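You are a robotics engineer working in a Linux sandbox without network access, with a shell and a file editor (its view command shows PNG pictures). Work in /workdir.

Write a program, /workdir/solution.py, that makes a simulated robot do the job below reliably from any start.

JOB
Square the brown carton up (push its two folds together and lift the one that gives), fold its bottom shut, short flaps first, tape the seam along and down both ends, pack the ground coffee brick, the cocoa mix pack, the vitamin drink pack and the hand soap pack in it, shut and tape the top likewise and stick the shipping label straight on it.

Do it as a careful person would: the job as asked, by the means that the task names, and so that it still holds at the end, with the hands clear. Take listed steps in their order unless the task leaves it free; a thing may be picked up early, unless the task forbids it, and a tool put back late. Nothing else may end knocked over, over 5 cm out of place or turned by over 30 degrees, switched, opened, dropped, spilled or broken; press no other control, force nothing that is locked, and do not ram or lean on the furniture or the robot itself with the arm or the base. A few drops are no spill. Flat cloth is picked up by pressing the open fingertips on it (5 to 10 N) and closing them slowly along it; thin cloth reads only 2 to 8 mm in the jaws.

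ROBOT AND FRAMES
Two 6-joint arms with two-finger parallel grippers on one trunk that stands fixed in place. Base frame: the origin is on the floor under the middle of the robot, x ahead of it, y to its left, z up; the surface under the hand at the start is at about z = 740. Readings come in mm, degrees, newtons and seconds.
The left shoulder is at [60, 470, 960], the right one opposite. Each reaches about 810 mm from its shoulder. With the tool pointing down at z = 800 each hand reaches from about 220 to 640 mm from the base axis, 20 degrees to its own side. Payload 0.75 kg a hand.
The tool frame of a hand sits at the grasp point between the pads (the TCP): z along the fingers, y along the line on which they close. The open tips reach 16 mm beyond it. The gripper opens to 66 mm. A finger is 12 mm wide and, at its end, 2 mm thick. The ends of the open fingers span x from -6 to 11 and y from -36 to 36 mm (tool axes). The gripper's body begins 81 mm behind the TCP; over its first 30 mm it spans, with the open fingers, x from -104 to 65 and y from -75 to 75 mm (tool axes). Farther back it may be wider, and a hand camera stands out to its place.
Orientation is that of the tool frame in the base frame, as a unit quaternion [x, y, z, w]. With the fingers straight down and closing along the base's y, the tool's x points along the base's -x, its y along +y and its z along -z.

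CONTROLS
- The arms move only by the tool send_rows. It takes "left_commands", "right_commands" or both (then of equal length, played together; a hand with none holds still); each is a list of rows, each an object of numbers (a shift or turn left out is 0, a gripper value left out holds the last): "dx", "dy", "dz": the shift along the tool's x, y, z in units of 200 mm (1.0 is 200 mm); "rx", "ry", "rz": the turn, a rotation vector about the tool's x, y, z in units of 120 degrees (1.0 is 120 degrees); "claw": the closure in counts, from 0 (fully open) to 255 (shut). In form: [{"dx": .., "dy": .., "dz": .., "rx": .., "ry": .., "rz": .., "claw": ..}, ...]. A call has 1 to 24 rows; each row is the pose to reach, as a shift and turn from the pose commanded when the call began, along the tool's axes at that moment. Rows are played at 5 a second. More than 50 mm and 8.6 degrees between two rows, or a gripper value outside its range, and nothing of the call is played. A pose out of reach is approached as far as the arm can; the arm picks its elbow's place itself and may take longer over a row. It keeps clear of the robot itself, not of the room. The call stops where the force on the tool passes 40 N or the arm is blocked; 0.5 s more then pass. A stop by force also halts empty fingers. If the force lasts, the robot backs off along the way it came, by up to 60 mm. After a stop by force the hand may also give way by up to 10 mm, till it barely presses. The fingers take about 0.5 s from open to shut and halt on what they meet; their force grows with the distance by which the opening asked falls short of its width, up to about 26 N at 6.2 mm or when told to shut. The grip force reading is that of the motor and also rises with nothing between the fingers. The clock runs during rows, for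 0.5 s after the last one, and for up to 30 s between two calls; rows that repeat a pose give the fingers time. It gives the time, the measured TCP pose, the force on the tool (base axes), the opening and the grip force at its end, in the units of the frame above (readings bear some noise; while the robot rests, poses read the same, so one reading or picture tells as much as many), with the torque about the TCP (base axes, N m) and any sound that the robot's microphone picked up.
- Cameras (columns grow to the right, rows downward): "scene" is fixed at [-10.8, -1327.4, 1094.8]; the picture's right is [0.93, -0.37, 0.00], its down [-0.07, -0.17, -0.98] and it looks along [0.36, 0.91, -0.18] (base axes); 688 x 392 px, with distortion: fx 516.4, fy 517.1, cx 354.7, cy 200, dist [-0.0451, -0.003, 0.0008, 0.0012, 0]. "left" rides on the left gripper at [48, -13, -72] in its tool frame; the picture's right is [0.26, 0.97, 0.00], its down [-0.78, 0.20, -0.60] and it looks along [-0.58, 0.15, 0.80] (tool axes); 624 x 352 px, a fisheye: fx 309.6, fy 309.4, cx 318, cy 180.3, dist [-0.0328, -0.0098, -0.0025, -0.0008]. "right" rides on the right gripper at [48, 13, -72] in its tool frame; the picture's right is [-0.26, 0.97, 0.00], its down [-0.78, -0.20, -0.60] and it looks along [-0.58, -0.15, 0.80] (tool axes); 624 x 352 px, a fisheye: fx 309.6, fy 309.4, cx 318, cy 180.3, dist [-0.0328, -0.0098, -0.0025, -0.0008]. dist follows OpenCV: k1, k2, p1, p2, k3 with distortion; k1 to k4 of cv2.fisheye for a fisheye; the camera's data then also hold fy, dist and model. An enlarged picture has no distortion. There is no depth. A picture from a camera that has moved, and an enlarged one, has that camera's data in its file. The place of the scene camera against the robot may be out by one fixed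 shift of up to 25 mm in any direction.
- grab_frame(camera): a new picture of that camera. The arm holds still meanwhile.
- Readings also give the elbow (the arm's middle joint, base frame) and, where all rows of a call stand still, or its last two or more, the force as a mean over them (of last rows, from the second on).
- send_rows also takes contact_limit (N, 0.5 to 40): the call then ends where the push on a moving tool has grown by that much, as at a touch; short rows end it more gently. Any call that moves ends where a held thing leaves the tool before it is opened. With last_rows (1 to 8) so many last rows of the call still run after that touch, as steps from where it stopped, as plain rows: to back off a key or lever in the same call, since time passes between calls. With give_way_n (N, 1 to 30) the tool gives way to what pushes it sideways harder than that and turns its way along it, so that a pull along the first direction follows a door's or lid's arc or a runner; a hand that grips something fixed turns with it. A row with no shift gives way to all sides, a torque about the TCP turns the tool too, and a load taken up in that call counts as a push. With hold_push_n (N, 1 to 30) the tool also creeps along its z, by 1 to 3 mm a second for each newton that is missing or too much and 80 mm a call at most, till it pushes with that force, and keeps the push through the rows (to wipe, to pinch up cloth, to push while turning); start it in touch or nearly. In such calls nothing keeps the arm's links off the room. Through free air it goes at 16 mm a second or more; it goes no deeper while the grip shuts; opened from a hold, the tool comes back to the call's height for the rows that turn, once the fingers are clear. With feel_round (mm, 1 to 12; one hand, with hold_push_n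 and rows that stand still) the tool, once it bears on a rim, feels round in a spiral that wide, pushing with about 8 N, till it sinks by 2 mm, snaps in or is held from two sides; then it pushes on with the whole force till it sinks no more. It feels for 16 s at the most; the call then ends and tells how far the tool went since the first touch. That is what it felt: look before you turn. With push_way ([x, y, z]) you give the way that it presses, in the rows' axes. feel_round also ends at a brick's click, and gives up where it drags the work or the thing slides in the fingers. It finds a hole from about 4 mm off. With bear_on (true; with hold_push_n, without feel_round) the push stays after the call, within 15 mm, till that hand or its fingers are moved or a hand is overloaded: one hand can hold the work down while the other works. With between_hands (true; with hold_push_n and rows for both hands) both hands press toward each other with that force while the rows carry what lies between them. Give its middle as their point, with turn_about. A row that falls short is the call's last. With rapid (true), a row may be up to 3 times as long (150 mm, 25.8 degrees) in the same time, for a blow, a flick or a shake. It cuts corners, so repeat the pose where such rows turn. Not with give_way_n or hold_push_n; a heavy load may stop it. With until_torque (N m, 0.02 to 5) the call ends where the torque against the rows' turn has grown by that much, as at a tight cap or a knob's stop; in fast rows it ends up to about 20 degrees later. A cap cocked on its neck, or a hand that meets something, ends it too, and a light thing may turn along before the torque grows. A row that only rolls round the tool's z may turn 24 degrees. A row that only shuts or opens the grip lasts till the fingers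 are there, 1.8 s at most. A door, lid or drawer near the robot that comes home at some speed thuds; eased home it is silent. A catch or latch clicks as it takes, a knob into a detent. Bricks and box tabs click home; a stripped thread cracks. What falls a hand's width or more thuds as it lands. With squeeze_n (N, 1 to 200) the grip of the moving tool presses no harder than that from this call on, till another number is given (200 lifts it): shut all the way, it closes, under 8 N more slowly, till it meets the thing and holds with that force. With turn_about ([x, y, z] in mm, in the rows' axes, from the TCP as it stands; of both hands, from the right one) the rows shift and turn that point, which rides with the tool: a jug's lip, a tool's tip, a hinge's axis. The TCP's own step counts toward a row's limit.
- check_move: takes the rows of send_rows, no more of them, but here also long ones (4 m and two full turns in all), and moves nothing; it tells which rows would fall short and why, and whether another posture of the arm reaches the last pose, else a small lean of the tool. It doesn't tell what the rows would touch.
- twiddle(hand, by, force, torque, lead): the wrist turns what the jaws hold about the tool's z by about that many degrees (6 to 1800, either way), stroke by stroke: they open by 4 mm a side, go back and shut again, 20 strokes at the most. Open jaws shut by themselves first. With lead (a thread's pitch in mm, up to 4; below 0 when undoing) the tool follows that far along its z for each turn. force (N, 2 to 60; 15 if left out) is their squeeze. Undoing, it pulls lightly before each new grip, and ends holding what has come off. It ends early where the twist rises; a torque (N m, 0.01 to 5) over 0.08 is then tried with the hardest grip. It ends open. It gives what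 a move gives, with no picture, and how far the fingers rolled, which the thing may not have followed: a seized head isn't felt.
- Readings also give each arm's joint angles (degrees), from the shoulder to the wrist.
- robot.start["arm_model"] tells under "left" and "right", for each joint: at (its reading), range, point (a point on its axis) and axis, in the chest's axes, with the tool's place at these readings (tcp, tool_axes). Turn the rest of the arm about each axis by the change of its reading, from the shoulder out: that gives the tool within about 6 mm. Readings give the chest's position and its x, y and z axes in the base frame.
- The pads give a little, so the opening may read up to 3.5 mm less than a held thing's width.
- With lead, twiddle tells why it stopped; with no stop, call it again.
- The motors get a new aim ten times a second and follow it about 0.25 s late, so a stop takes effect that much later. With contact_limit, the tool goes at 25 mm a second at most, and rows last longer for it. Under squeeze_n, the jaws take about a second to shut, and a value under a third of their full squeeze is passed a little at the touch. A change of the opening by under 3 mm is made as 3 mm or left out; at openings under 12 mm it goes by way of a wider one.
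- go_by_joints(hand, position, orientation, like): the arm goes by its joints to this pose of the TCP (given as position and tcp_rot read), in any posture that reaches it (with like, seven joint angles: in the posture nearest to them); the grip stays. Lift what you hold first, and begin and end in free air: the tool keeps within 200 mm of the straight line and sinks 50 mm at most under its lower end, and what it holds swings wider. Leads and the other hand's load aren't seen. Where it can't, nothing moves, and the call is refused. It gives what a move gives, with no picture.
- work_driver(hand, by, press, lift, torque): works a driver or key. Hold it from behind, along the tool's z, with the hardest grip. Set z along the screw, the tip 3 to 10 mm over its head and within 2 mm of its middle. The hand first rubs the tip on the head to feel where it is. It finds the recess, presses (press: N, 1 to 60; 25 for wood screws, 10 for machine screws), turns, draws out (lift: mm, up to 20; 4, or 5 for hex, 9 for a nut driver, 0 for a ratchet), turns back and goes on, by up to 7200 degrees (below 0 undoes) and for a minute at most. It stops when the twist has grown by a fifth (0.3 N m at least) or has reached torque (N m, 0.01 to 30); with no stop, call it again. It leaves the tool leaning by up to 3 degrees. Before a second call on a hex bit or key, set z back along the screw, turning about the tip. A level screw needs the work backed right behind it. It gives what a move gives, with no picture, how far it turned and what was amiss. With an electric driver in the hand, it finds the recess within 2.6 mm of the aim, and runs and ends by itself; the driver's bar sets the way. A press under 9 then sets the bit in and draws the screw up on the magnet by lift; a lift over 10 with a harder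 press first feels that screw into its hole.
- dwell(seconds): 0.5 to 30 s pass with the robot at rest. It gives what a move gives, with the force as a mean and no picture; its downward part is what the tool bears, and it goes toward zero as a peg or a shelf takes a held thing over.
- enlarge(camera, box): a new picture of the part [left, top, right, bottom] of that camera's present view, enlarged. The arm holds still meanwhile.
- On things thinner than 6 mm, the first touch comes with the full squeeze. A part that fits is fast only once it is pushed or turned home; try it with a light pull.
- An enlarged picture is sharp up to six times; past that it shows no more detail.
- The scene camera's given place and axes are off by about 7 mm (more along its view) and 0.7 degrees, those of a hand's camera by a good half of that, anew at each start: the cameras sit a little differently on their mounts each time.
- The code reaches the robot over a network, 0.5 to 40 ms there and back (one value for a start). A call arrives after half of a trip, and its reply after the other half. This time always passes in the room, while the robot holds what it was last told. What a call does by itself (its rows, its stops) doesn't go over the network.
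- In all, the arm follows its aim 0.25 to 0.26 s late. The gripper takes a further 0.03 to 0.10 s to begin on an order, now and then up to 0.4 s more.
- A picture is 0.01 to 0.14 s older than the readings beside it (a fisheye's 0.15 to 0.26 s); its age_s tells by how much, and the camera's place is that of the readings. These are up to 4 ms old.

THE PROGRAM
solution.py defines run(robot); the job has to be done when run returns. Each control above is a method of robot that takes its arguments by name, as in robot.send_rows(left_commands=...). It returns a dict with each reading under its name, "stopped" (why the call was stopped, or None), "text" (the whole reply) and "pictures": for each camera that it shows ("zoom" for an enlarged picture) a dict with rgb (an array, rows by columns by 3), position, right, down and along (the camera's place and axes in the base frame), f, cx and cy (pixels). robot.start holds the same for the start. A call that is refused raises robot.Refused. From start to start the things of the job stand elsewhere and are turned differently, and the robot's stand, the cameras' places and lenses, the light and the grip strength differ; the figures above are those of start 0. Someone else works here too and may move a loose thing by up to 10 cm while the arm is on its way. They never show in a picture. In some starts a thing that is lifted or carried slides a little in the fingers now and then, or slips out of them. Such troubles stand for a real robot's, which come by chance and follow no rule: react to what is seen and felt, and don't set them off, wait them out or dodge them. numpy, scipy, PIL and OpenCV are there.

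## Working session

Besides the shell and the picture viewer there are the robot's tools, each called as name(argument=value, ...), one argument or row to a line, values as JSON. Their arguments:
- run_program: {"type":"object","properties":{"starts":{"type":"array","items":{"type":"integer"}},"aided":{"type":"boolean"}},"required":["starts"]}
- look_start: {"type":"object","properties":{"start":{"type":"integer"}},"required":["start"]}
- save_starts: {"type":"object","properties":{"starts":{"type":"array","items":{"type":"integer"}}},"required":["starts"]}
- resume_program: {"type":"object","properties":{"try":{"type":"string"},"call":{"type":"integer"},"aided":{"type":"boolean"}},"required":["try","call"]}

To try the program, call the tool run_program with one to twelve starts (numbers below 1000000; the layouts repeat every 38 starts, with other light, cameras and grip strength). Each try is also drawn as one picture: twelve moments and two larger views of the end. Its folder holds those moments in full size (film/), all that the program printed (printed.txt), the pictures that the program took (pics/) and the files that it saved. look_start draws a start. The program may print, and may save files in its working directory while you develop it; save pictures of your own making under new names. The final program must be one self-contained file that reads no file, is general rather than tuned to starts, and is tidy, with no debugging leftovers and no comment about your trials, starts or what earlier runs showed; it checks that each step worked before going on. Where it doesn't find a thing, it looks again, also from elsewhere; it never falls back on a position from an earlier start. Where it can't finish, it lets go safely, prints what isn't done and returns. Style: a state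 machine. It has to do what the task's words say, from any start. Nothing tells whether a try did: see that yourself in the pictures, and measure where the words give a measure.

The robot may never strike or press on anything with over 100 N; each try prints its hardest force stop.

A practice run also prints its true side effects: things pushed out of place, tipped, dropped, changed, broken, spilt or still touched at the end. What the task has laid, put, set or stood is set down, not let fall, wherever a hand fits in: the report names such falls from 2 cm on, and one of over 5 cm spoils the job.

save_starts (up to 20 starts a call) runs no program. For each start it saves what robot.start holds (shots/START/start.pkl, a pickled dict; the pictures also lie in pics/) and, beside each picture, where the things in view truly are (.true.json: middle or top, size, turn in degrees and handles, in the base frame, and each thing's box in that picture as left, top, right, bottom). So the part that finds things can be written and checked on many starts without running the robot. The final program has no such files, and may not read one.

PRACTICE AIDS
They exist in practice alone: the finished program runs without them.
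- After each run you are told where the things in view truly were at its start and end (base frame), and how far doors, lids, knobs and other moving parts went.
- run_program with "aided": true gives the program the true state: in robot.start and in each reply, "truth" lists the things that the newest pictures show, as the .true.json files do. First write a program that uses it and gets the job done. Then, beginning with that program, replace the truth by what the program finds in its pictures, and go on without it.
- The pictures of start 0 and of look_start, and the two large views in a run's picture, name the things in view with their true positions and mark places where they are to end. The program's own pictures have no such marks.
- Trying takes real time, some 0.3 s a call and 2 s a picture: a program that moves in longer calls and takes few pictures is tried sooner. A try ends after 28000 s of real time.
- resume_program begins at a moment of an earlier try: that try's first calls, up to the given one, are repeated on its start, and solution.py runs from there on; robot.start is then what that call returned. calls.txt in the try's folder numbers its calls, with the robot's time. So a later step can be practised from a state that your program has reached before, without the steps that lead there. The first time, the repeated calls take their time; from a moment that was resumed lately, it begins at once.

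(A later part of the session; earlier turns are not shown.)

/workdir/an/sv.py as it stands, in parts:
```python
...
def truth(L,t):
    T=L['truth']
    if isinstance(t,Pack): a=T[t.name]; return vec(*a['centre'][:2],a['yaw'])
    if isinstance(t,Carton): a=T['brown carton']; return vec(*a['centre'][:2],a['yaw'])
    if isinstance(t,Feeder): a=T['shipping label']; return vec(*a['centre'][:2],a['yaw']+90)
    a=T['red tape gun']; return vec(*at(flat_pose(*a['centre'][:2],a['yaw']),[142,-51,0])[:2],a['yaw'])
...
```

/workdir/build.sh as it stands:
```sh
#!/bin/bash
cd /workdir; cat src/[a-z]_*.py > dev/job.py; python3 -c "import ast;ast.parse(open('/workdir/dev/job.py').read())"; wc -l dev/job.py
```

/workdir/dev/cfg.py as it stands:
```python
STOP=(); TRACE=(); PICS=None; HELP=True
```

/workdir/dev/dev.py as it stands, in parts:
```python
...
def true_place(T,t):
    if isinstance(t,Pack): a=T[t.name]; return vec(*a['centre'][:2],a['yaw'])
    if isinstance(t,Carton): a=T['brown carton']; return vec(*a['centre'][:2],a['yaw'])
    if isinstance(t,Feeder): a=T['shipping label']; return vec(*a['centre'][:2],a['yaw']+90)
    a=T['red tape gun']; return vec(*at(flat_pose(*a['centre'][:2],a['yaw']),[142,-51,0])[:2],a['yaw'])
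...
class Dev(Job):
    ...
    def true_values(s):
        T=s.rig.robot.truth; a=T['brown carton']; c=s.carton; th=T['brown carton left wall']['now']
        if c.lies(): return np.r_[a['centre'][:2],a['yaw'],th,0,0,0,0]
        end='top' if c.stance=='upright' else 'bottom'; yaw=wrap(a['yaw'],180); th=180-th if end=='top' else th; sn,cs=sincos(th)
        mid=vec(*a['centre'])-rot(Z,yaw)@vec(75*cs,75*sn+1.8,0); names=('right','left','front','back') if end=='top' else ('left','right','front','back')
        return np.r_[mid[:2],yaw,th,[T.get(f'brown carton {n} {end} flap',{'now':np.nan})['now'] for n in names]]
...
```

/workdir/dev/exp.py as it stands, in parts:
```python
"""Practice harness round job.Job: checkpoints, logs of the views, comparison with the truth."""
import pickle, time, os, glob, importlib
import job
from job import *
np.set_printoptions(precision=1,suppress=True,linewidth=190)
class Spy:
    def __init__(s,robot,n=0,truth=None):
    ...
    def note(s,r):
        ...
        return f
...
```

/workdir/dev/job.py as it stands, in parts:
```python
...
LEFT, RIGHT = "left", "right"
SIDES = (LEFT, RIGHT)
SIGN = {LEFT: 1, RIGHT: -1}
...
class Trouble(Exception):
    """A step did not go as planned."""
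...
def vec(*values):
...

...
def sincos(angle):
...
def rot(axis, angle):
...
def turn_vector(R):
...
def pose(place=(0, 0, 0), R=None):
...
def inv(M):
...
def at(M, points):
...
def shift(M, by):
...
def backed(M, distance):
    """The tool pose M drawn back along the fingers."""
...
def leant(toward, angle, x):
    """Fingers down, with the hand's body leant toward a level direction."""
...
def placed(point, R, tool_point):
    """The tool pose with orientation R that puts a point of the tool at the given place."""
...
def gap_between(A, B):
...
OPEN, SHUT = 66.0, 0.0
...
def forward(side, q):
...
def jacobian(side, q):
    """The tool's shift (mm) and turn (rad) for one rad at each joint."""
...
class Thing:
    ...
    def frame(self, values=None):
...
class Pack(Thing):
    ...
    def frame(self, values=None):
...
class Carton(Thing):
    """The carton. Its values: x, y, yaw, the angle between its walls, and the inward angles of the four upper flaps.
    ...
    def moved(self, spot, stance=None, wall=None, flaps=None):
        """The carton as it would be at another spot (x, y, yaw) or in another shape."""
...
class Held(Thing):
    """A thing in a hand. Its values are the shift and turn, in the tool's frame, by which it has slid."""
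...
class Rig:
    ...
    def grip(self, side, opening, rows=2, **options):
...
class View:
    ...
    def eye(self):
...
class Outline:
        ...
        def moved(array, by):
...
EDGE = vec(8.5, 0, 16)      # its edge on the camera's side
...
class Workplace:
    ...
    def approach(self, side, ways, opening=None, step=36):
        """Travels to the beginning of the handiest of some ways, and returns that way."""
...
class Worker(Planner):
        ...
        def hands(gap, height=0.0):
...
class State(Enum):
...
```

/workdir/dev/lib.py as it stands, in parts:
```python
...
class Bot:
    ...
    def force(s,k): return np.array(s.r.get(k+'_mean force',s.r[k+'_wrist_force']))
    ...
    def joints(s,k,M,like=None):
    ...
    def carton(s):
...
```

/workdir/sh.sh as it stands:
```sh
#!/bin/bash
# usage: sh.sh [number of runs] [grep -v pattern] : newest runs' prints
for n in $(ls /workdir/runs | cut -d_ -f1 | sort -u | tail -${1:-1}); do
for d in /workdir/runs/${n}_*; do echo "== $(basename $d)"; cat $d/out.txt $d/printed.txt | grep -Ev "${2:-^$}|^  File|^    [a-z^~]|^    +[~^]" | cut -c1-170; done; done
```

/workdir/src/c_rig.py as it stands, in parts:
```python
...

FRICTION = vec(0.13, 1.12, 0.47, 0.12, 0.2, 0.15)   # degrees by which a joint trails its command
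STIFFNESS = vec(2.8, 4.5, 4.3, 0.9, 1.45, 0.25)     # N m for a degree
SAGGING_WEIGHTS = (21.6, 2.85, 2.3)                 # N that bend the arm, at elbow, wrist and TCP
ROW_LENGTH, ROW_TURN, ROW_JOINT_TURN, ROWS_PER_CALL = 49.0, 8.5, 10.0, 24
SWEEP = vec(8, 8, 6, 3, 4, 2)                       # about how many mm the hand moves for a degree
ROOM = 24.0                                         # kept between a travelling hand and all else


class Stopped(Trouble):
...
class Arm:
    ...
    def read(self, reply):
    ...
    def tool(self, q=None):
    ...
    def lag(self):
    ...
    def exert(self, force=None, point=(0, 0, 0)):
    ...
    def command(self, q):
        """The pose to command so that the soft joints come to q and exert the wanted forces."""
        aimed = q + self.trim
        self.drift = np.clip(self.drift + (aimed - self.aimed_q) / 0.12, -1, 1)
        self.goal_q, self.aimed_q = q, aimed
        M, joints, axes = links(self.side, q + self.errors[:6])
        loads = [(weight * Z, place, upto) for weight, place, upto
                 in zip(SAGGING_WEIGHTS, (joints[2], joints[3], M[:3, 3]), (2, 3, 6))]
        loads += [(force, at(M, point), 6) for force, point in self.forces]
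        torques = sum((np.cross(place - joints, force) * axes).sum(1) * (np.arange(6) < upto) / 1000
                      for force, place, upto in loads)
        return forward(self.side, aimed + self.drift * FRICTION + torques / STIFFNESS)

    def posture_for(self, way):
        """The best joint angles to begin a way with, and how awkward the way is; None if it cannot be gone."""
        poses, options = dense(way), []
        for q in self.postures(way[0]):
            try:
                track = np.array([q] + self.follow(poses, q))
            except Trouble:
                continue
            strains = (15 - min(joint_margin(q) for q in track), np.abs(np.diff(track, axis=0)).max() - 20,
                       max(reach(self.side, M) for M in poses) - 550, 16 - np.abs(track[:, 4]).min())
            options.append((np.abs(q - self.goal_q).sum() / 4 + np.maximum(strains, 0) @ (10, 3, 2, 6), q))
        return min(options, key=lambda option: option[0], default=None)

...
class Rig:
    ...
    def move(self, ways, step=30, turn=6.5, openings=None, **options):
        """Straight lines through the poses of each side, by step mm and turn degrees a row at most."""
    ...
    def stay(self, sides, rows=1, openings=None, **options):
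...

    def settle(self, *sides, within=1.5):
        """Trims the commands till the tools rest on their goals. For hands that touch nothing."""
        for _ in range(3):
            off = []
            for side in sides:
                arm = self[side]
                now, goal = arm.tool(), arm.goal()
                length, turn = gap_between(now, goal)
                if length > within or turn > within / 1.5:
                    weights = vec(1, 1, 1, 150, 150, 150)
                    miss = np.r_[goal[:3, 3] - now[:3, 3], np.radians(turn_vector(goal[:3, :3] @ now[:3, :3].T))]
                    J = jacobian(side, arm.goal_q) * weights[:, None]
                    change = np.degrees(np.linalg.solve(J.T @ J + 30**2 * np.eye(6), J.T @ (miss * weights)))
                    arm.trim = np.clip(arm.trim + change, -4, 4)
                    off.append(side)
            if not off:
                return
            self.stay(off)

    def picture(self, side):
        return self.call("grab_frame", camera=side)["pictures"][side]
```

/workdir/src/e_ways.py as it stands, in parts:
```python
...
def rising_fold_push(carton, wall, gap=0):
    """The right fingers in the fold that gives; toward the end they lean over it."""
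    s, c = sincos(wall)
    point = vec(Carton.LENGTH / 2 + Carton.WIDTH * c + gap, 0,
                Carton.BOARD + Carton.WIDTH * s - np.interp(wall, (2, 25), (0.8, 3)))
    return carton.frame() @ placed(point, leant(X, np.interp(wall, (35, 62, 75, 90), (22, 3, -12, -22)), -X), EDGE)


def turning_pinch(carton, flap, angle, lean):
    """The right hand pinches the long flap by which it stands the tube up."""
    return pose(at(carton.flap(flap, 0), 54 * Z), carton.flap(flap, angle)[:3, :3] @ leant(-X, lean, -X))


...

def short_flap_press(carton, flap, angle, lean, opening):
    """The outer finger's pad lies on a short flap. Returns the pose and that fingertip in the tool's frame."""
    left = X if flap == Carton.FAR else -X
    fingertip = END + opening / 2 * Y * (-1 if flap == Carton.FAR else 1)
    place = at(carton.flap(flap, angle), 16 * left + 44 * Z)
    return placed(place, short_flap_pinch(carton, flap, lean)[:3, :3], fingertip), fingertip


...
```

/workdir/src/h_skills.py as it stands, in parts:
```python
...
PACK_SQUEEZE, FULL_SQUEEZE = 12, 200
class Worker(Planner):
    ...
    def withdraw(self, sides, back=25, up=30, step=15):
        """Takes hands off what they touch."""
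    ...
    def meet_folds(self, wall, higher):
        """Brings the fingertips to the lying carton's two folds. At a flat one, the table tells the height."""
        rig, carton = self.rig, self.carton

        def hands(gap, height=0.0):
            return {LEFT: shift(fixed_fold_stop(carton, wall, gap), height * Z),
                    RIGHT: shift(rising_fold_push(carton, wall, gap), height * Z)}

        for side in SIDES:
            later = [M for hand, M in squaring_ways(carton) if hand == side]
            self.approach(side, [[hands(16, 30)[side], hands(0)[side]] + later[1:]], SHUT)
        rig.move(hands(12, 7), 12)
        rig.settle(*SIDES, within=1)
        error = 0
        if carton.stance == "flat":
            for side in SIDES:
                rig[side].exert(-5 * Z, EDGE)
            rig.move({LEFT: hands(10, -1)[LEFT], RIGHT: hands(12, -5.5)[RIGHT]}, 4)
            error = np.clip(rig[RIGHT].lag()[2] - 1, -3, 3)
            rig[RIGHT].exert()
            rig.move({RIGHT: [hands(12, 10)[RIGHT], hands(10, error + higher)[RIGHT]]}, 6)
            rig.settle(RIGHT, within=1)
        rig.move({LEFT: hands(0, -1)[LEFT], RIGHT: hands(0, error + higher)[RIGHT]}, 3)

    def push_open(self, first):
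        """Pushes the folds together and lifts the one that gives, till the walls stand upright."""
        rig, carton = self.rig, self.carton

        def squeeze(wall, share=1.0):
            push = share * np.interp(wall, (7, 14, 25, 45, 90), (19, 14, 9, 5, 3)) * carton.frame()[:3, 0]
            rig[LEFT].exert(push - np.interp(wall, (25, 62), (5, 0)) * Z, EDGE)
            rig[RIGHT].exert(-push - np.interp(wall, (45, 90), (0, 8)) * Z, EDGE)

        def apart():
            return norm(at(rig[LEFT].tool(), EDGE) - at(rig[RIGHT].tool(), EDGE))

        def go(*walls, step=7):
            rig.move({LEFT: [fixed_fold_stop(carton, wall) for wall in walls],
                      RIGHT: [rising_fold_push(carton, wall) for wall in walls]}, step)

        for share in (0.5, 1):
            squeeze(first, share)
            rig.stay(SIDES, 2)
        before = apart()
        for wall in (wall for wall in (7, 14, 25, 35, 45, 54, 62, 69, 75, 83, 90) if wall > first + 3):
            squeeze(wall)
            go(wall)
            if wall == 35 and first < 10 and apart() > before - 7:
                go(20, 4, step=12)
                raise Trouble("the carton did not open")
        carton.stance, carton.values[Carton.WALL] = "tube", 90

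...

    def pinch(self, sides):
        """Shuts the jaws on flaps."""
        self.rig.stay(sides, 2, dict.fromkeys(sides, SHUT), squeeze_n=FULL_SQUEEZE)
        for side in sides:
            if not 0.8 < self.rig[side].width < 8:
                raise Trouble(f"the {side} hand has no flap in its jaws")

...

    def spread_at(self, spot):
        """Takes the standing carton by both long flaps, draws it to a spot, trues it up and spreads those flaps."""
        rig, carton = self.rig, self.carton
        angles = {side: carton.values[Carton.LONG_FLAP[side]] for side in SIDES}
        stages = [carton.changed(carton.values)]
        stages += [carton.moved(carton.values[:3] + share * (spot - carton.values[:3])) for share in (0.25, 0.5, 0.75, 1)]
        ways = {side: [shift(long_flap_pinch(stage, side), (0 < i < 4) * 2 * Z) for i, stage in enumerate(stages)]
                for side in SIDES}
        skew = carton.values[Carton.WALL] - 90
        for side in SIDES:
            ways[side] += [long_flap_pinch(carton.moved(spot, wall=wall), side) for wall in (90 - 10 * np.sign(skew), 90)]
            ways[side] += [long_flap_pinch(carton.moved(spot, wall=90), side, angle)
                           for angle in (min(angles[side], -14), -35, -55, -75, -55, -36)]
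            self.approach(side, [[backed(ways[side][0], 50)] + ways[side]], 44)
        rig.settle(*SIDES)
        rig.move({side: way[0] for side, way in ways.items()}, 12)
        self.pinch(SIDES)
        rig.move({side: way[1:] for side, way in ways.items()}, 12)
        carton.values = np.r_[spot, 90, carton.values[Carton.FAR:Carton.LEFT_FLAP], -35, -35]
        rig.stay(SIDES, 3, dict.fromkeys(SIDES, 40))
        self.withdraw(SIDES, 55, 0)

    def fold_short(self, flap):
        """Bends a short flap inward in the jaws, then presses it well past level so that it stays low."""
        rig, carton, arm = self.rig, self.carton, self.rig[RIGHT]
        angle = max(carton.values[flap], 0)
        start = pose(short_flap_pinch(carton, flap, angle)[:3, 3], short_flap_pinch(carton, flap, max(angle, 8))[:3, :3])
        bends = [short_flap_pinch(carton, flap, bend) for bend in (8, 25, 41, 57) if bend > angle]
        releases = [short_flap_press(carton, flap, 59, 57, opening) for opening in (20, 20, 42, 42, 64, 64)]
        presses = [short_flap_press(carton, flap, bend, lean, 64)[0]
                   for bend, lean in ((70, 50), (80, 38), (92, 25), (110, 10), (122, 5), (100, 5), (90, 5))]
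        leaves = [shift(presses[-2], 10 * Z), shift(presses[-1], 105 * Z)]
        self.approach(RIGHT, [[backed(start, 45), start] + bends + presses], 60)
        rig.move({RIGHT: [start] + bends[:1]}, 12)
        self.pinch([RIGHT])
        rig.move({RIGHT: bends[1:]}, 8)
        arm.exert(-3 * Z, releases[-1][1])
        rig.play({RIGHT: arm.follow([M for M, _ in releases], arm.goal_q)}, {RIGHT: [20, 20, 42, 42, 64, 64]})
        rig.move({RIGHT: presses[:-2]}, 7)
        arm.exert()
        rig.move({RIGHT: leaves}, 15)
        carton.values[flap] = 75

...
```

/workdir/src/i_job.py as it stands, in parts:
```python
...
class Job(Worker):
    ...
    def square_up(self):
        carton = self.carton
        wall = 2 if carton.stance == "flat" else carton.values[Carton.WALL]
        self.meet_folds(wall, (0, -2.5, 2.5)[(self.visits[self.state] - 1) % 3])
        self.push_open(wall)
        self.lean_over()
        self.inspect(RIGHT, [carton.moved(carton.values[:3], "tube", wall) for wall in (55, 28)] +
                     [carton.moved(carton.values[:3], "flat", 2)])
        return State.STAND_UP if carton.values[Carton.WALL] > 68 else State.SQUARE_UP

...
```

```bash
cd /workdir; python3 - <<'E'
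p='src/c_rig.py'; s=open(p).read()
s=s.replace('''FRICTION = vec(0.13, 1.12, 0.47, 0.12, 0.2, 0.15)   # degrees by which a joint trails its command
STIFFNESS = vec(2.8, 4.5, 4.3, 0.9, 1.45, 0.25)     # N m for a degree
SAGGING_WEIGHTS = (21.6, 2.85, 2.3)                 # N that bend the arm, at elbow, wrist and TCP
''','''STIFFNESS = vec(2.8, 4.5, 4.3, 0.9, 1.45, 0.25)     # N m for a degree
FRICTION = vec(0.17, 0.38, 0.29, 0.12, 0.22, 0.17)  # degrees by which a joint trails its command
LOADED_FRICTION = vec(0, 1.68, 0.69, 0, 0, 0)       # and how much more for each metre of the wrist's lever
SAG = np.array([[0, 1.21, 0, 0, 0, 0],              # degrees for each metre of the lever of elbow, wrist and TCP
                [0, 1.43, 1.23, 0, 0, 0],
                [0, 1.08, 0, 2.6, 1.35, 0]])
''')
a=s.index("        loads = [(weight * Z"); b=s.index("    def posture_for")
s=s[:a]+'''
        def torques(force, place):
            return (np.cross(place - joints, force) * axes).sum(1) / 1000

        levers = np.array([torques(Z, place) for place in (joints[2], joints[3], M[:3, 3])])
        bends = (SAG * levers).sum(0) + sum(torques(force, at(M, point)) / STIFFNESS for force, point in self.forces)
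        return forward(self.side, aimed + bends + self.drift * (FRICTION + LOADED_FRICTION * np.abs(levers[1])))

'''+s[b:]
a=s.index("    def settle"); b=s.index("    def picture")
s=s[:a]+'''    def settle(self, *sides, within=1.8, along=None):
        """Trims the commands till the tools rest on their goals, or do so along one axis. For free hands."""
        weights = vec(1, 1, 1, 150, 150, 150)
        for _ in range(3 if along is None else 7):
            off = []
            for side in sides:
                arm = self[side]
                now, goal = arm.tool(), arm.goal()
                length, turn = gap_between(now, goal)
                miss = np.r_[-arm.lag(), np.radians(turn_vector(goal[:3, :3] @ now[:3, :3].T))]
                if along is not None:
                    length, turn, miss = abs(miss[:3] @ along), 0, np.r_[along * (miss[:3] @ along), 0, 0, 0]
                if length > within or turn > within / 1.5:
                    J = jacobian(side, arm.goal_q) * weights[:, None]
                    change = np.degrees(np.linalg.solve(J.T @ J + 30**2 * np.eye(6), J.T @ (miss * weights)))
                    arm.trim = np.clip(arm.trim + 0.8 * change, -4, 4)
                    off.append(side)
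            if not off:
                return
            self.stay(off)

'''+s[b:]
open(p,'w').write(s)
E
grep -n "trim" src/*.py | head -20
cat > dev/trial.py <<'E'
from exp import *
def patch(Dev):
    def square_up(s):
        rig,c=s.rig,s.carton; wall=lambda: s.rig.robot.truth['brown carton left wall']['now']
        first=True
        for ll,lr,hr in ((14,18,2),(20,18,2),(14,18,4),(20,18,4),(26,18,3),(14,24,2),(20,24,3),(8,18,3),(20,12,3),(14,18,0),(14,18,5.5),(20,30,1.5)):
            rig.picture(LEFT); T=rig.robot.truth['brown carton']; c.values[:3]=(*T['centre'][:2],T['yaw']); F=c.frame(); u=F[:3,0]
            L=lambda g,z: F@placed(vec(-110-g,0,z),leant(-X,ll,X),EDGE); R=lambda g,z: F@placed(vec(260+g,0,z),leant(X,lr,-X),EDGE)
            z=lambda k: at(inv(F)@rig[k].tool(),EDGE)[2]
            if first: s.approach(LEFT,[[L(12,30),L(0,3)]],SHUT); s.approach(RIGHT,[[R(12,30),R(0,3)]],SHUT); first=False
            rig.move({LEFT:L(10,12),RIGHT:R(10,12)},12); rig.settle(*SIDES)
            for k in SIDES: rig[k].exert(-3*Z,EDGE)
            rig.move({LEFT:L(6,9.5*sincos(ll)[0]),RIGHT:R(6,9.5*sincos(lr)[0]-1)},4); z0={k:z(k) for k in SIDES}; o=f'{ll} {lr} {hr}: touch {z0[LEFT]:.1f} {z0[RIGHT]:.1f} Fz {rig[LEFT].force[2]:.0f} {rig[RIGHT].force[2]:.0f}'
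            rig[RIGHT].exert(); rig.move({RIGHT:R(5,z0[RIGHT]+hr)},3); n=rig.robot.n; rig.settle(RIGHT,within=.6,along=Z); o+=f' n{rig.robot.n-n}'
            rig.move({LEFT:L(0,z0[LEFT]),RIGHT:R(0,z0[RIGHT]+hr)},3)
            for f in (10,19):
                for k in SIDES: rig[k].exert(SIGN[k]*f*u-3*(k==LEFT)*Z,EDGE)
                rig.stay(SIDES,2)
            P=lambda: ' '.join(f"{at(inv(F)@rig[k].tool(),EDGE)[0]:.0f}/{z(k)-z0[k]:.1f}/F{rig[k].force@u:.0f}" for k in SIDES)
            o+=f' | w{wall():.1f} {P()}'
            rig.move({LEFT:L(0,z0[LEFT]),RIGHT:R(0,z0[RIGHT]+hr+12)},4); o+=f' | w{wall():.1f} {P()}'
            print(o,flush=True)
            rig.move({RIGHT:R(0,z0[RIGHT]+hr+2)},5)
            for k in SIDES: rig[k].exert()
            rig.move({LEFT:[L(6,8),L(10,22)],RIGHT:[R(6,14),R(10,22)]},8)
        return State.DONE
    Dev.square_up=square_up
E
./build.sh
```

```text
src/c_rig.py:37:        self.trim = np.zeros(6)     # added to the joint goals so that the arm comes to rest on them
src/c_rig.py:60:        self.aimed_q = self.goal_q + self.trim
src/c_rig.py:92:        aimed = q + self.trim
src/c_rig.py:309:                    arm.trim = np.clip(arm.trim + 0.8 * change, -4, 4)
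1951 dev/job.py
```

resume_program(
  try="062_start13",
  call=151,
  aided=true,
)

```text
start 13: the program ran to its end; ended at 403 s after 159 calls; force stops 0; side effects: none; picture: runs/069_start13/film.png
truly, at the start (base frame, mm): brown carton middle [380.0, -203.0, 742.0], turned 23.0 degrees; ground coffee brick middle [338.0, 23.0, 760.0], turned 2.0 degrees; brown carton inside top [398.0, -244.0, 818.0], turned 23.0 degrees; cocoa mix pack middle [322.0, 152.0, 758.0], turned -155.0 degrees; vitamin drink pack middle [494.0, 144.0, 755.0], turned 96.0 degrees; hand soap pack middle [437.0, 304.0, 755.0], turned -178.0 degrees; shipping label middle [603.0, 86.0, 815.0], turned -110.0 degrees; brown carton left wall middle [348.0, -216.0, 748.0], turned to 2.0 degrees (shut 90.0, open 0.0); brown carton left bottom flap middle [381.0, -295.0, 748.0], turned to 0.0 degrees (shut 90.0, open 0.0); brown carton front bottom flap middle [415.0, -285.0, 742.0], turned to 0.0 degrees (shut 90.0, open 0.0); brown carton left top flap middle [315.0, -138.0, 748.0], turned to 0.0 degrees (shut 90.0, open 0.0); brown carton back wall middle [518.0, -144.0, 751.0], turned to 178.0 degrees (shut 90.0, open 0.0); brown carton front top flap middle [346.0, -121.0, 742.0], turned to 0.0 degrees (shut 90.0, open 0.0); brown carton back bottom flap middle [553.0, -226.0, 751.0], turned to 0.0 degrees (shut 90.0, open 0.0); brown carton back top flap middle [484.0, -62.0, 751.0], turned to 0.0 degrees (shut 90.0, open 0.0); brown carton right bottom flap middle [584.0, -209.0, 744.0], turned to -0.0 degrees (shut 90.0, open 0.0)
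truly, at the end (base frame, mm): brown carton middle [351.0, -147.0, 742.0], turned -97.0 degrees; ground coffee brick middle [555.0, 326.0, 760.0], turned 0.0 degrees; cocoa mix pack middle [316.0, 329.0, 758.0], turned -179.0 degrees; vitamin drink pack middle [494.0, 144.0, 755.0], turned 96.0 degrees; hand soap pack middle [437.0, 304.0, 755.0], turned -178.0 degrees; shipping label middle [603.0, 86.0, 815.0], turned -110.0 degrees; brown carton left wall middle [355.0, -113.0, 748.0], turned to 2.0 degrees (shut 90.0, open 0.0); brown carton right wall middle [330.0, -331.0, 744.0], turned to 2.0 degrees (shut 90.0, open 0.0); brown carton left top flap middle [440.0, -122.0, 748.0], turned to 0.2 degrees (shut 90.0, open 0.0); brown carton left bottom flap middle [271.0, -103.0, 748.0], turned to 0.0 degrees (shut 90.0, open 0.0); brown carton right top flap middle [415.0, -341.0, 744.0], turned to 0.0 degrees (shut 90.0, open 0.0); brown carton right bottom flap middle [246.0, -322.0, 744.0], turned to 0.0 degrees (shut 90.0, open 0.0); brown carton back wall middle [334.0, -296.0, 751.0], turned to 178.0 degrees (shut 90.0, open 0.0); brown carton front top flap middle [440.0, -158.0, 742.0], turned to 0.1 degrees (shut 90.0, open 0.0); brown carton back top flap middle [422.0, -307.0, 751.0], turned to 0.3 degrees (shut 90.0, open 0.0); brown carton back bottom flap middle [246.0, -286.0, 751.0], turned to 0.3 degrees (shut 90.0, open 0.0)
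truly, parts that move: brown carton left wall turns from 90 (shut) to 0 (open) degrees: 2 at the start, 2 to 7.3 on the way, 2 at the end; brown carton left bottom flap turns from 90 (shut) to 0 (open) degrees: 0 at the start, 0 to 0 on the way, 0 at the end; brown carton front bottom flap turns from 90 (shut) to 0 (open) degrees: 0 at the start, 0 to 0.1 on the way, 0.1 at the end; brown carton left top flap turns from 90 (shut) to 0 (open) degrees: 0 at the start, 0 to 0.2 on the way, 0.2 at the end; brown carton back wall turns from 90 (shut) to 0 (open) degrees: 178 at the start, 172.7 to 178 on the way, 178 at the end; brown carton front top flap turns from 90 (shut) to 0 (open) degrees: 0 at the start, 0 to 0.1 on the way, 0.1 at the end; brown carton back bottom flap turns from 90 (shut) to 0 (open) degrees: 0 at the start, 0 to 0.4 on the way, 0.3 at the end; brown carton back top flap turns from 90 (shut) to 0 (open) degrees: 0 at the start, 0 to 0.4 on the way, 0.3 at the end
```

```bash
cd /workdir; ./sh.sh
```

```text
== 069_start13
0.6 from /workdir/runs/067_start13/ck/0151_SQUARE_UP_t256.pkl
151 t=256 SQUARE_UP
14 18 2: touch 5.1 3.4 Fz 17 10 n4 | w2.0 -110/0.2/F-31 259/3.8/F27 | w6.7 -109/0.4/F-26 259/17.1/F23
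20 18 2: touch 5.6 3.2 Fz 13 17 n0 | w2.0 -109/0.6/F-27 260/4.3/F23 | w5.8 -109/0.7/F-26 260/14.8/F22
14 18 4: touch 4.7 3.2 Fz 10 14 n7 | w2.3 -109/0.7/F-29 260/5.7/F25 | w7.1 -109/0.3/F-28 259/18.2/F22
20 18 4: touch 5.5 3.3 Fz 13 21 n1 | w2.1 -110/1.0/F-31 259/4.7/F23 | w6.7 -110/1.0/F-28 258/17.1/F21
26 18 3: touch 6.6 3.2 Fz 15 15 n1 | w2.4 -109/1.4/F-32 259/5.1/F24 | w7.2 -109/0.8/F-30 259/17.5/F22
14 24 2: touch 4.8 4.1 Fz 13 16 n7 | w2.1 -110/0.3/F-34 260/3.9/F27 | w6.4 -109/0.6/F-30 259/15.6/F22
20 24 3: touch 5.5 4.3 Fz 13 18 n0 | w2.2 -110/0.6/F-32 258/4.5/F23 | w7.3 -110/1.1/F-29 258/17.4/F21
8 18 3: touch 3.6 3.0 Fz 12 17 n0 | w2.0 -109/0.5/F-36 260/3.9/F25 | w6.3 -109/0.2/F-34 259/16.1/F24
20 12 3: touch 5.9 1.8 Fz 11 15 n0 | w2.0 -111/0.3/F-28 258/4.7/F21 | w5.9 -110/0.5/F-28 258/15.1/F21
14 18 0: touch 4.6 3.1 Fz 12 14 n2 | w2.0 -107/0.7/F-30 262/0.3/F30 | w2.0 -108/0.9/F-31 261/11.0/F24
14 18 5.5: touch 4.2 3.1 Fz 12 25 n2 | w2.6 -110/1.1/F-27 259/6.3/F24 | w7.0 -110/1.1/F-27 258/17.9/F21
20 30 1.5: touch 5.4 4.9 Fz 13 20 n5 | w2.1 -109/0.7/F-23 259/3.4/F20 | w6.6 -109/0.8/F-27 258/14.9/F22
```

```bash
cd /workdir; python3 - <<'E'
p='src/h_skills.py'; s=open(p).read()
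a=s.index("        rig.move(hands(12, 7), 12)"); b=s.index("    def push_open")
s=s[:a]+'''        rig.move(hands(10, 7), 12)
        rig.settle(*SIDES)
        if carton.stance == "flat":
            for side in SIDES:
                rig[side].exert(-3 * Z, EDGE)
            rig.move({LEFT: hands(6)[LEFT], RIGHT: hands(6, -4.5)[RIGHT]}, 4)
            higher += rig[RIGHT].lag()[2] - 1.5
            rig[RIGHT].exert()
            rig.move({RIGHT: hands(5, higher)[RIGHT]}, 3)
            rig.settle(RIGHT, within=0.8, along=Z)
        rig.move({LEFT: hands(0)[LEFT], RIGHT: hands(0, higher)[RIGHT]}, 3)

'''+s[b:]
s=s.replace("np.interp(wall, (25, 62), (5, 0)) * Z","np.interp(wall, (25, 62), (3, 0)) * Z")
open(p,'w').write(s)
p='src/e_ways.py'; s=open(p).read()
s=s.replace("np.interp(wall, (2, 25), (0.8, 3))","np.interp(wall, (2, 25), (2.3, 3))").replace("(22, 3, -12, -22)","(19, 3, -12, -22)")
open(p,'w').write(s)
p='src/i_job.py'; s=open(p).read()
s=s.replace("(0, -2.5, 2.5)","(0, -1, 1)")
open(p,'w').write(s)
E
echo "STOP=(); TRACE=('SQUARE_UP','STAND_UP'); PICS=None; HELP=True" > dev/cfg.py; echo > dev/trial.py; ./build.sh
```

```text
1950 dev/job.py
```

resume_program(
  try="062_start13",
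  call=151,
  aided=true,
)

```text
start 13: the program ran to its end; ended at 320 s after 32 calls; force stops 0; side effects: wj carton back bottom is still touched; picture: runs/070_start13/film.png
truly, at the start (base frame, mm): brown carton middle [380.0, -203.0, 742.0], turned 23.0 degrees; ground coffee brick middle [338.0, 23.0, 760.0], turned 2.0 degrees; brown carton inside top [398.0, -244.0, 818.0], turned 23.0 degrees; cocoa mix pack middle [322.0, 152.0, 758.0], turned -155.0 degrees; vitamin drink pack middle [494.0, 144.0, 755.0], turned 96.0 degrees; hand soap pack middle [437.0, 304.0, 755.0], turned -178.0 degrees; shipping label middle [603.0, 86.0, 815.0], turned -110.0 degrees; brown carton left wall middle [348.0, -216.0, 748.0], turned to 2.0 degrees (shut 90.0, open 0.0); brown carton left bottom flap middle [381.0, -295.0, 748.0], turned to 0.0 degrees (shut 90.0, open 0.0); brown carton front bottom flap middle [415.0, -285.0, 742.0], turned to 0.0 degrees (shut 90.0, open 0.0); brown carton left top flap middle [315.0, -138.0, 748.0], turned to 0.0 degrees (shut 90.0, open 0.0); brown carton back wall middle [518.0, -144.0, 751.0], turned to 178.0 degrees (shut 90.0, open 0.0); brown carton front top flap middle [346.0, -121.0, 742.0], turned to 0.0 degrees (shut 90.0, open 0.0); brown carton back bottom flap middle [553.0, -226.0, 751.0], turned to 0.0 degrees (shut 90.0, open 0.0); brown carton back top flap middle [484.0, -62.0, 751.0], turned to 0.0 degrees (shut 90.0, open 0.0); brown carton right bottom flap middle [584.0, -209.0, 744.0], turned to -0.0 degrees (shut 90.0, open 0.0)
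truly, at the end (base frame, mm): brown carton middle [341.0, -135.0, 742.0], turned -83.0 degrees; ground coffee brick middle [555.0, 326.0, 760.0], turned 0.0 degrees; brown carton inside top [296.0, -141.0, 818.0], turned -83.0 degrees; cocoa mix pack middle [316.0, 329.0, 758.0], turned -179.0 degrees; vitamin drink pack middle [494.0, 144.0, 755.0], turned 96.0 degrees; hand soap pack middle [437.0, 304.0, 755.0], turned -178.0 degrees; shipping label middle [603.0, 86.0, 815.0], turned -110.0 degrees; brown carton back bottom flap middle [256.0, -175.0, 895.0], turned to -3.5 degrees (shut 90.0, open 0.0); brown carton back wall middle [344.0, -164.0, 893.0], turned to 101.2 degrees (shut 90.0, open 0.0); brown carton right bottom flap middle [271.0, -271.0, 817.0], turned to 0.0 degrees (shut 90.0, open 0.0); brown carton left bottom flap middle [244.0, -49.0, 818.0], turned to 0.0 degrees (shut 90.0, open 0.0); brown carton front bottom flap middle [252.0, -146.0, 742.0], turned to 0.1 degrees (shut 90.0, open 0.0); brown carton right wall middle [356.0, -261.0, 817.0], turned to 78.8 degrees (shut 90.0, open 0.0); brown carton left wall middle [329.0, -39.0, 818.0], turned to 78.8 degrees (shut 90.0, open 0.0); brown carton back top flap middle [432.0, -153.0, 892.0], turned to 0.4 degrees (shut 90.0, open 0.0); brown carton right top flap middle [440.0, -250.0, 817.0], turned to 0.0 degrees (shut 90.0, open 0.0)
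truly, parts that move: brown carton left wall turns from 90 (shut) to 0 (open) degrees: 2 at the start, 2 to 135 on the way, 78.8 at the end; brown carton left bottom flap turns from 90 (shut) to 0 (open) degrees: 0 at the start, 0 to 0 on the way, 0 at the end; brown carton front bottom flap turns from 90 (shut) to 0 (open) degrees: 0 at the start, 0 to 0.1 on the way, 0.1 at the end; brown carton left top flap turns from 90 (shut) to 0 (open) degrees: 0 at the start, 0 to 0.2 on the way, 0.2 at the end; brown carton back wall turns from 90 (shut) to 0 (open) degrees: 178 at the start, 45 to 178 on the way, 101.2 at the end; brown carton front top flap turns from 90 (shut) to 0 (open) degrees: 0 at the start, 0 to 0.2 on the way, 0.2 at the end; brown carton back bottom flap turns from 90 (shut) to 0 (open) degrees: 0 at the start, -3.5 to 0.4 on the way, -3.5 at the end; brown carton back top flap turns from 90 (shut) to 0 (open) degrees: 0 at the start, 0 to 0.4 on the way, 0.4 at the end
```

```bash
cd /workdir; ./sh.sh
```

```text
== 070_start13
0.6 from /workdir/runs/069_start13/ck/0151_SQUARE_UP_t256.pkl
151 t=256 SQUARE_UP
  152 l[-138,-1,29] lag[-4,-1,-1] F[1,2,2] w0  T[345,-129,742] yaw -84 tilt 0 lW2
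  153 r[284,0,34] lag[0,0,0] F[-1,2,2] w0  T[345,-129,742] yaw -84 tilt 0 lW2
  154 l[-132,-2,5] lag[-4,-2,-2] F[-4,-3,2] w0 r[278,0,10] lag[0,0,0] F[0,1,2] w0  T[345,-129,742] yaw -84 tilt 0 lW2
  155 l[-128,0,6] lag[0,0,-1] F[-5,-2,1] w0  T[345,-129,742] yaw -84 tilt 0 lW2
  156 l[-125,1,3] lag[-1,1,3] F[-17,-6,15] w0 r[276,-2,1] lag[2,-1,1] F[8,-6,22] w0  T[345,-129,742] yaw -84 tilt 0 lW2
  157 r[273,0,4] lag[0,0,0] F[0,3,-3] w0  T[345,-129,742] yaw -84 tilt 0 lW2
  158 l[-122,2,3] lag[-4,2,3] F[-20,-6,17] w0 r[268,0,4] lag[0,0,0] F[1,3,-3] w0  T[345,-128,742] yaw -84 tilt 0 lW2
  159 l[-118,3,4] lag[0,3,3] F[-21,-3,10] w0 r[267,-1,4] lag[-1,-1,1] F[12,3,-2] w0  T[345,-127,742] yaw -84 tilt 0 lW2
  160 l[-117,4,3] lag[1,4,3] F[-37,-5,11] w0 r[268,-1,5] lag[0,-2,1] F[25,-1,-2] w0  T[346,-128,742] yaw -84 tilt 0 lW2
  161 l[-117,5,3] lag[1,4,3] F[-32,-4,10] w0 r[267,-1,18] lag[0,-2,2] F[24,2,-2] w0  T[346,-129,742] yaw -85 tilt 0 lW7
  162 l[-115,5,4] lag[3,5,3] F[-22,-1,9] w0 r[265,-2,37] lag[2,-2,2] F[19,0,1] w0  T[346,-131,742] yaw -85 tilt 0 lW14
  163 l[-115,5,4] lag[3,5,3] F[-11,1,13] w0 r[256,1,64] lag[2,1,3] F[13,-2,0] w0  T[346,-131,742] yaw -85 tilt 0 lW26
  164 l[-115,5,4] lag[3,5,3] F[-12,0,7] w0 r[243,2,87] lag[2,2,4] F[11,-1,2] w0  T[346,-132,742] yaw -85 tilt 0 lW36
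  165 l[-115,5,4] lag[3,5,3] F[-5,2,7] w0 r[227,3,108] lag[2,2,4] F[8,-1,3] w0  T[346,-132,742] yaw -85 tilt 0 lW46
  166 l[-116,4,4] lag[2,4,3] F[-1,3,0] w0 r[207,3,124] lag[1,2,4] F[7,-1,3] w0  T[346,-131,743] yaw -84 tilt 0 lW56
  167 l[-116,4,4] lag[2,4,3] F[1,4,-1] w0 r[189,2,136] lag[0,1,3] F[6,-4,7] w0  T[346,-131,743] yaw -84 tilt 1 lW64
  168 l[-117,0,4] lag[1,0,-2] F[3,3,-3] w0 r[174,2,144] lag[2,2,2] F[8,-2,9] w0  T[344,-130,744] yaw -84 tilt 1 lW70
  169 l[-119,0,5] lag[0,0,-4] F[2,2,-5] w0 r[158,3,149] lag[1,3,2] F[6,-3,10] w0  T[343,-129,744] yaw -83 tilt 1 lW76
  170 l[-118,1,16] lag[1,1,0] F[2,3,-3] w0 r[136,3,154] lag[0,2,2] F[6,-2,13] w0  T[343,-129,742] yaw -83 tilt 0 lW84
  171 l[-120,1,20] lag[0,1,-2] F[1,2,-4] w0 r[116,3,156] lag[-2,2,2] F[5,-1,12] w0  T[343,-129,742] yaw -83 tilt 0 lW91
  172 l[-154,1,21] lag[1,1,-1] F[5,2,-2] w0 r[100,2,155] lag[-2,2,2] F[2,0,15] w0  T[343,-129,742] yaw -83 tilt 0 lW97
  173 l[-508,144,312] lag[1,1,-1] F[-1,0,-3] w0  T[343,-129,742] yaw -83 tilt 0 lW98
  174 r[10,2,114] lag[2,2,8] F[13,-6,22] w0  T[343,-126,742] yaw -83 tilt 0 lW135
  175 r[115,-1,156] lag[-3,-1,2] F[-4,2,5] w0  T[340,-135,742] yaw -83 tilt 0 lW94
  176 r[161,0,199] lag[0,0,1] F[0,-2,-2] w0  T[340,-135,742] yaw -83 tilt 0 lW78
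  177 r[34,-114,243] lag[-1,0,0] F[-4,2,0] w66  T[340,-135,742] yaw -83 tilt 0 lW78
  179 inspected [339,-134,-82,78,0,0,0,0] err [-1,1,1,0,0,0,0,0] tilt 0
179 t=305 STAND_UP
  180 r[0,-148,388] lag[-35,-13,218] F[0,-1,2] w50  T[340,-135,742] yaw -83 tilt 0 lW78
  181 r[36,-133,172] lag[0,1,1] F[-1,0,1] w50  T[340,-135,742] yaw -83 tilt 0 lW78
  182 r[29,-90,147] lag[1,0,0] F[4,-1,2] w50  T[340,-135,742] yaw -83 tilt 0 lW78
  183 r[27,-88,150] lag[-1,2,3] F[4,-3,9] w10  T[341,-135,742] yaw -83 tilt 0 bB-4 lW79
~~~~~~^^^^^^^
job.Trouble: the right hand has no flap in its jaws
```

```bash
cd /workdir; python3 - <<'E'
p='src/h_skills.py'; s=open(p).read()
s=s.replace("(19, 14, 9, 5, 3)","(16, 13, 9, 5, 3)")
a=s.index("    def pinch"); b=s.index("    def spread_at")
s=s[:a]+'''    def pinch(self, poses):
        """Shuts the jaws on flaps, and moves the hands to where the flaps lie flat in the jaws."""
        self.rig.stay(poses, 2, dict.fromkeys(poses, SHUT), squeeze_n=FULL_SQUEEZE)
        self.rig.move(poses, 7)
        for side in poses:
            if not 0.8 < self.rig[side].width < 8:
                raise Trouble(f"the {side} hand has no flap in its jaws")

    def quarter_turn(self):
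        """Lifts the lying tube by its upper bottom flap, and stands it on its top flaps."""
        rig, carton, arm = self.rig, self.carton, self.rig[RIGHT]
        standing = carton.moved(self.closing_spot, "upturned", flaps=(0, 0, 0, -8))
        slants = [(entry(bent, carton.flap(Carton.LEFT_FLAP), 54), bent) for lean in (20, 10, 30)
                  for bent in [flap_pinch(carton, Carton.LEFT_FLAP, -20, 54, leant(-X, lean, -X))]]
        way = self.approach(RIGHT, [[shift(backed(M, 48), 8 * Z), backed(M, 30), M, bent, shift(bent, 65 * Z)]
                                    for M, bent in slants], 50)
        end = standing.flap(Carton.RIGHT_FLAP, -10) @ pose(R=rot(Z, 0)) @ inv(carton.flap(Carton.LEFT_FLAP, -20)) @ way[3]
        rig.move({RIGHT: way[1:3]}, 12)
        self.pinch({RIGHT: way[3]})
        arm.held = Held(standing, arm)
        arm.held.taken = inv(end) @ standing.frame()
        rig.move({RIGHT: way[4]}, 12)
        self.approach(RIGHT, [[shift(end, 45 * Z), end]], step=24)
        rig.settle(RIGHT)
        rig.move({RIGHT: [shift(end, 15 * Z), shift(end, -2 * Z)]}, 7)
        carton.stance, carton.values = standing.stance, standing.values
        rig.grip(RIGHT, 44, 3)
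        arm.held = None
        self.withdraw([RIGHT], 60, 0)

'''.replace(" @ pose(R=rot(Z, 0))","").replace("entry(bent, carton.flap(Carton.LEFT_FLAP), 54)","flap_pinch(carton, Carton.LEFT_FLAP, 0, 54, R, -20)").replace('''        slants = [(flap_pinch(carton, Carton.LEFT_FLAP, 0, 54, R, -20), bent) for lean in (20, 10, 30)
                  for bent in [flap_pinch(carton, Carton.LEFT_FLAP, -20, 54, leant(-X, lean, -X))]]
''','''        pinches = [[flap_pinch(carton, Carton.LEFT_FLAP, angle, -20, 54 * Z, leant(-X, lean, -X)) for angle in (0, -20)]
                   for lean in (20, 10, 30)]
''').replace("in slants]","in pinches]")+s[b:]
s=s.replace('''        self.pinch(SIDES)
        rig.move({side: way[1:] for side, way in ways.items()}, 12)''','''        self.pinch({side: way[1] for side, way in ways.items()})
        rig.move({side: way[2:] for side, way in ways.items()}, 12)''')
a=s.index("        angles = {side: carton.values[Carton.LONG"); b=s.index("            self.approach(side, [[backed(ways[side][0], 50)]")
s=s[:a]+'''        stages = [carton.moved(carton.values[:3] + share * (spot - carton.values[:3])) for share in np.linspace(0, 1, 5)]
        stages += [carton.moved(spot, wall=wall) for wall in (90 + 10 * np.sign(90 - carton.values[Carton.WALL]), 90)]
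        ways = {}
        for side in SIDES:
            angle = min(carton.values[Carton.LONG_FLAP[side]], -14)
            ways[side] = [long_flap_pinch(carton, side)] + [long_flap_pinch(stage, side, angle) for stage in stages]
            ways[side] += [long_flap_pinch(stages[-1], side, spread) for spread in (-45, -60, -75, -55, -36)]
'''+s[b:]
a=s.index("        angle = max(carton.values[flap], 0)"); b=s.index("        releases =")
s=s[:a]+'''        first = max(carton.values[flap], 8)
        start = short_flap_pinch(carton, flap, carton.values[flap])
        bends = [short_flap_pinch(carton, flap, angle) for angle in np.linspace(first, 57, 4)]
'''+s[b:]
s=s.replace('''        rig.move({RIGHT: [start] + bends[:1]}, 12)
        self.pinch([RIGHT])
''','''        rig.move({RIGHT: start}, 12)
        self.pinch({RIGHT: bends[0]})
''')
open(p,'w').write(s)

p='src/e_ways.py'; s=open(p).read()
a=s.index("def turning_pinch"); b=s.index("def short_flap_press")
s=s[:a]+'''def flap_pinch(carton, flap, angle, jaws, point, R):
    """A hand's pose on a flap at an angle, with the jaws set for a flap at another; point and R are in the flap's frame."""
    return pose(at(carton.flap(flap, angle), point), carton.flap(flap, jaws)[:3, :3] @ R)


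def long_flap_pinch(carton, side, angle=None):
    """The hand pinches its long flap. It leans outward, to leave room for the other hand."""
    flap = Carton.LONG_FLAP[side]
    angle = carton.values[flap] if angle is None else angle
    return flap_pinch(carton, flap, angle, min(angle, -14), 58 * Z, leant(X, 20, X) if side == LEFT else leant(X, 5, -X))


def short_flap_pinch(carton, flap, angle):
    left = X if flap == Carton.FAR else -X
    return flap_pinch(carton, flap, angle, max(angle, 8), 18 * left + 60 * Z, leant(-left, 16, -left))


'''+s[b:]
s=s.replace("return placed(place, short_flap_pinch(carton, flap, lean)[:3, :3], fingertip), fingertip","return placed(place, carton.flap(flap, lean)[:3, :3] @ leant(-left, 16, -left), fingertip), fingertip")
open(p,'w').write(s)
E
echo "STOP=(); TRACE=('SET_RIGHT','STAND_UP','FOLD_SHORT_FLAPS','FOLD_LONG_FLAPS'); PICS=None; HELP=True" > dev/cfg.py;  ./build.sh
```

```text
1946 dev/job.py
```

resume_program(
  try="070_start13",
  call=28,
  aided=true,
)

```text
start 13: the program ran to its end; ended at 42 s after 0 calls; force stops 0; side effects: none; picture: runs/071_start13/film.png
truly, at the start (base frame, mm): brown carton middle [380.0, -203.0, 742.0], turned 23.0 degrees; ground coffee brick middle [338.0, 23.0, 760.0], turned 2.0 degrees; brown carton inside top [398.0, -244.0, 818.0], turned 23.0 degrees; cocoa mix pack middle [322.0, 152.0, 758.0], turned -155.0 degrees; vitamin drink pack middle [494.0, 144.0, 755.0], turned 96.0 degrees; hand soap pack middle [437.0, 304.0, 755.0], turned -178.0 degrees; shipping label middle [603.0, 86.0, 815.0], turned -110.0 degrees; brown carton left wall middle [348.0, -216.0, 748.0], turned to 2.0 degrees (shut 90.0, open 0.0); brown carton left bottom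 flap middle [381.0, -295.0, 748.0], turned to 0.0 degrees (shut 90.0, open 0.0); brown carton front bottom flap middle [415.0, -285.0, 742.0], turned to 0.0 degrees (shut 90.0, open 0.0); brown carton left top flap middle [315.0, -138.0, 748.0], turned to 0.0 degrees (shut 90.0, open 0.0); brown carton back wall middle [518.0, -144.0, 751.0], turned to 178.0 degrees (shut 90.0, open 0.0); brown carton front top flap middle [346.0, -121.0, 742.0], turned to 0.0 degrees (shut 90.0, open 0.0); brown carton back bottom flap middle [553.0, -226.0, 751.0], turned to 0.0 degrees (shut 90.0, open 0.0); brown carton back top flap middle [484.0, -62.0, 751.0], turned to 0.0 degrees (shut 90.0, open 0.0); brown carton right bottom flap middle [584.0, -209.0, 744.0], turned to -0.0 degrees (shut 90.0, open 0.0)
truly, at the end (base frame, mm): brown carton middle [380.0, -203.0, 742.0], turned 23.0 degrees; ground coffee brick middle [338.0, 23.0, 760.0], turned 2.0 degrees; brown carton inside top [398.0, -244.0, 818.0], turned 23.0 degrees; cocoa mix pack middle [322.0, 152.0, 758.0], turned -155.0 degrees; vitamin drink pack middle [494.0, 144.0, 755.0], turned 96.0 degrees; hand soap pack middle [437.0, 304.0, 755.0], turned -178.0 degrees; shipping label middle [603.0, 86.0, 815.0], turned -110.0 degrees; brown carton left bottom flap middle [381.0, -295.0, 748.0], turned to 0.0 degrees (shut 90.0, open 0.0); brown carton front bottom flap middle [415.0, -285.0, 742.0], turned to 0.0 degrees (shut 90.0, open 0.0); brown carton left wall middle [348.0, -216.0, 748.0], turned to 2.0 degrees (shut 90.0, open 0.0); brown carton left top flap middle [315.0, -138.0, 748.0], turned to 0.0 degrees (shut 90.0, open 0.0); label feeder middle [628.0, 77.0, 777.0], turned -110.0 degrees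; brown carton front top flap middle [346.0, -121.0, 742.0], turned to 0.0 degrees (shut 90.0, open 0.0); brown carton back top flap middle [484.0, -62.0, 751.0], turned to 0.0 degrees (shut 90.0, open 0.0); brown carton back bottom flap middle [553.0, -226.0, 751.0], turned to 0.0 degrees (shut 90.0, open 0.0); brown carton back wall middle [518.0, -144.0, 751.0], turned to 178.0 degrees (shut 90.0, open 0.0)
truly, parts that move: brown carton left wall turns from 90 (shut) to 0 (open) degrees: 2 at the start, 2 to 2 on the way, 2 at the end; brown carton left bottom flap turns from 90 (shut) to 0 (open) degrees: 0 at the start, 0 to 0 on the way, 0 at the end; brown carton front bottom flap turns from 90 (shut) to 0 (open) degrees: 0 at the start, 0 to 0 on the way, 0 at the end; brown carton left top flap turns from 90 (shut) to 0 (open) degrees: 0 at the start, 0 to 0 on the way, 0 at the end; brown carton back wall turns from 90 (shut) to 0 (open) degrees: 178 at the start, 178 to 178 on the way, 178 at the end; brown carton front top flap turns from 90 (shut) to 0 (open) degrees: 0 at the start, 0 to 0 on the way, 0 at the end; brown carton back bottom flap turns from 90 (shut) to 0 (open) degrees: 0 at the start, 0 to 0 on the way, 0 at the end; brown carton back top flap turns from 90 (shut) to 0 (open) degrees: 0 at the start, 0 to 0 on the way, 0 at the end
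```

```bash
cd /workdir; ./sh.sh; tail -5 runs/070*/calls.txt; head -3 runs/070*/calls.txt
```

```text
== 071_start13
1000000000.0 Traceback (most recent call last):
Exception: no checkpoint
179 305.0 s grab_frame
180 315.1 s send_rows
181 317.0 s send_rows
182 318.5 s send_rows
183 319.8 s send_rows
1 1.2 s go_by_joints
2 2.0 s go_by_joints
3 7.5 s send_rows
```

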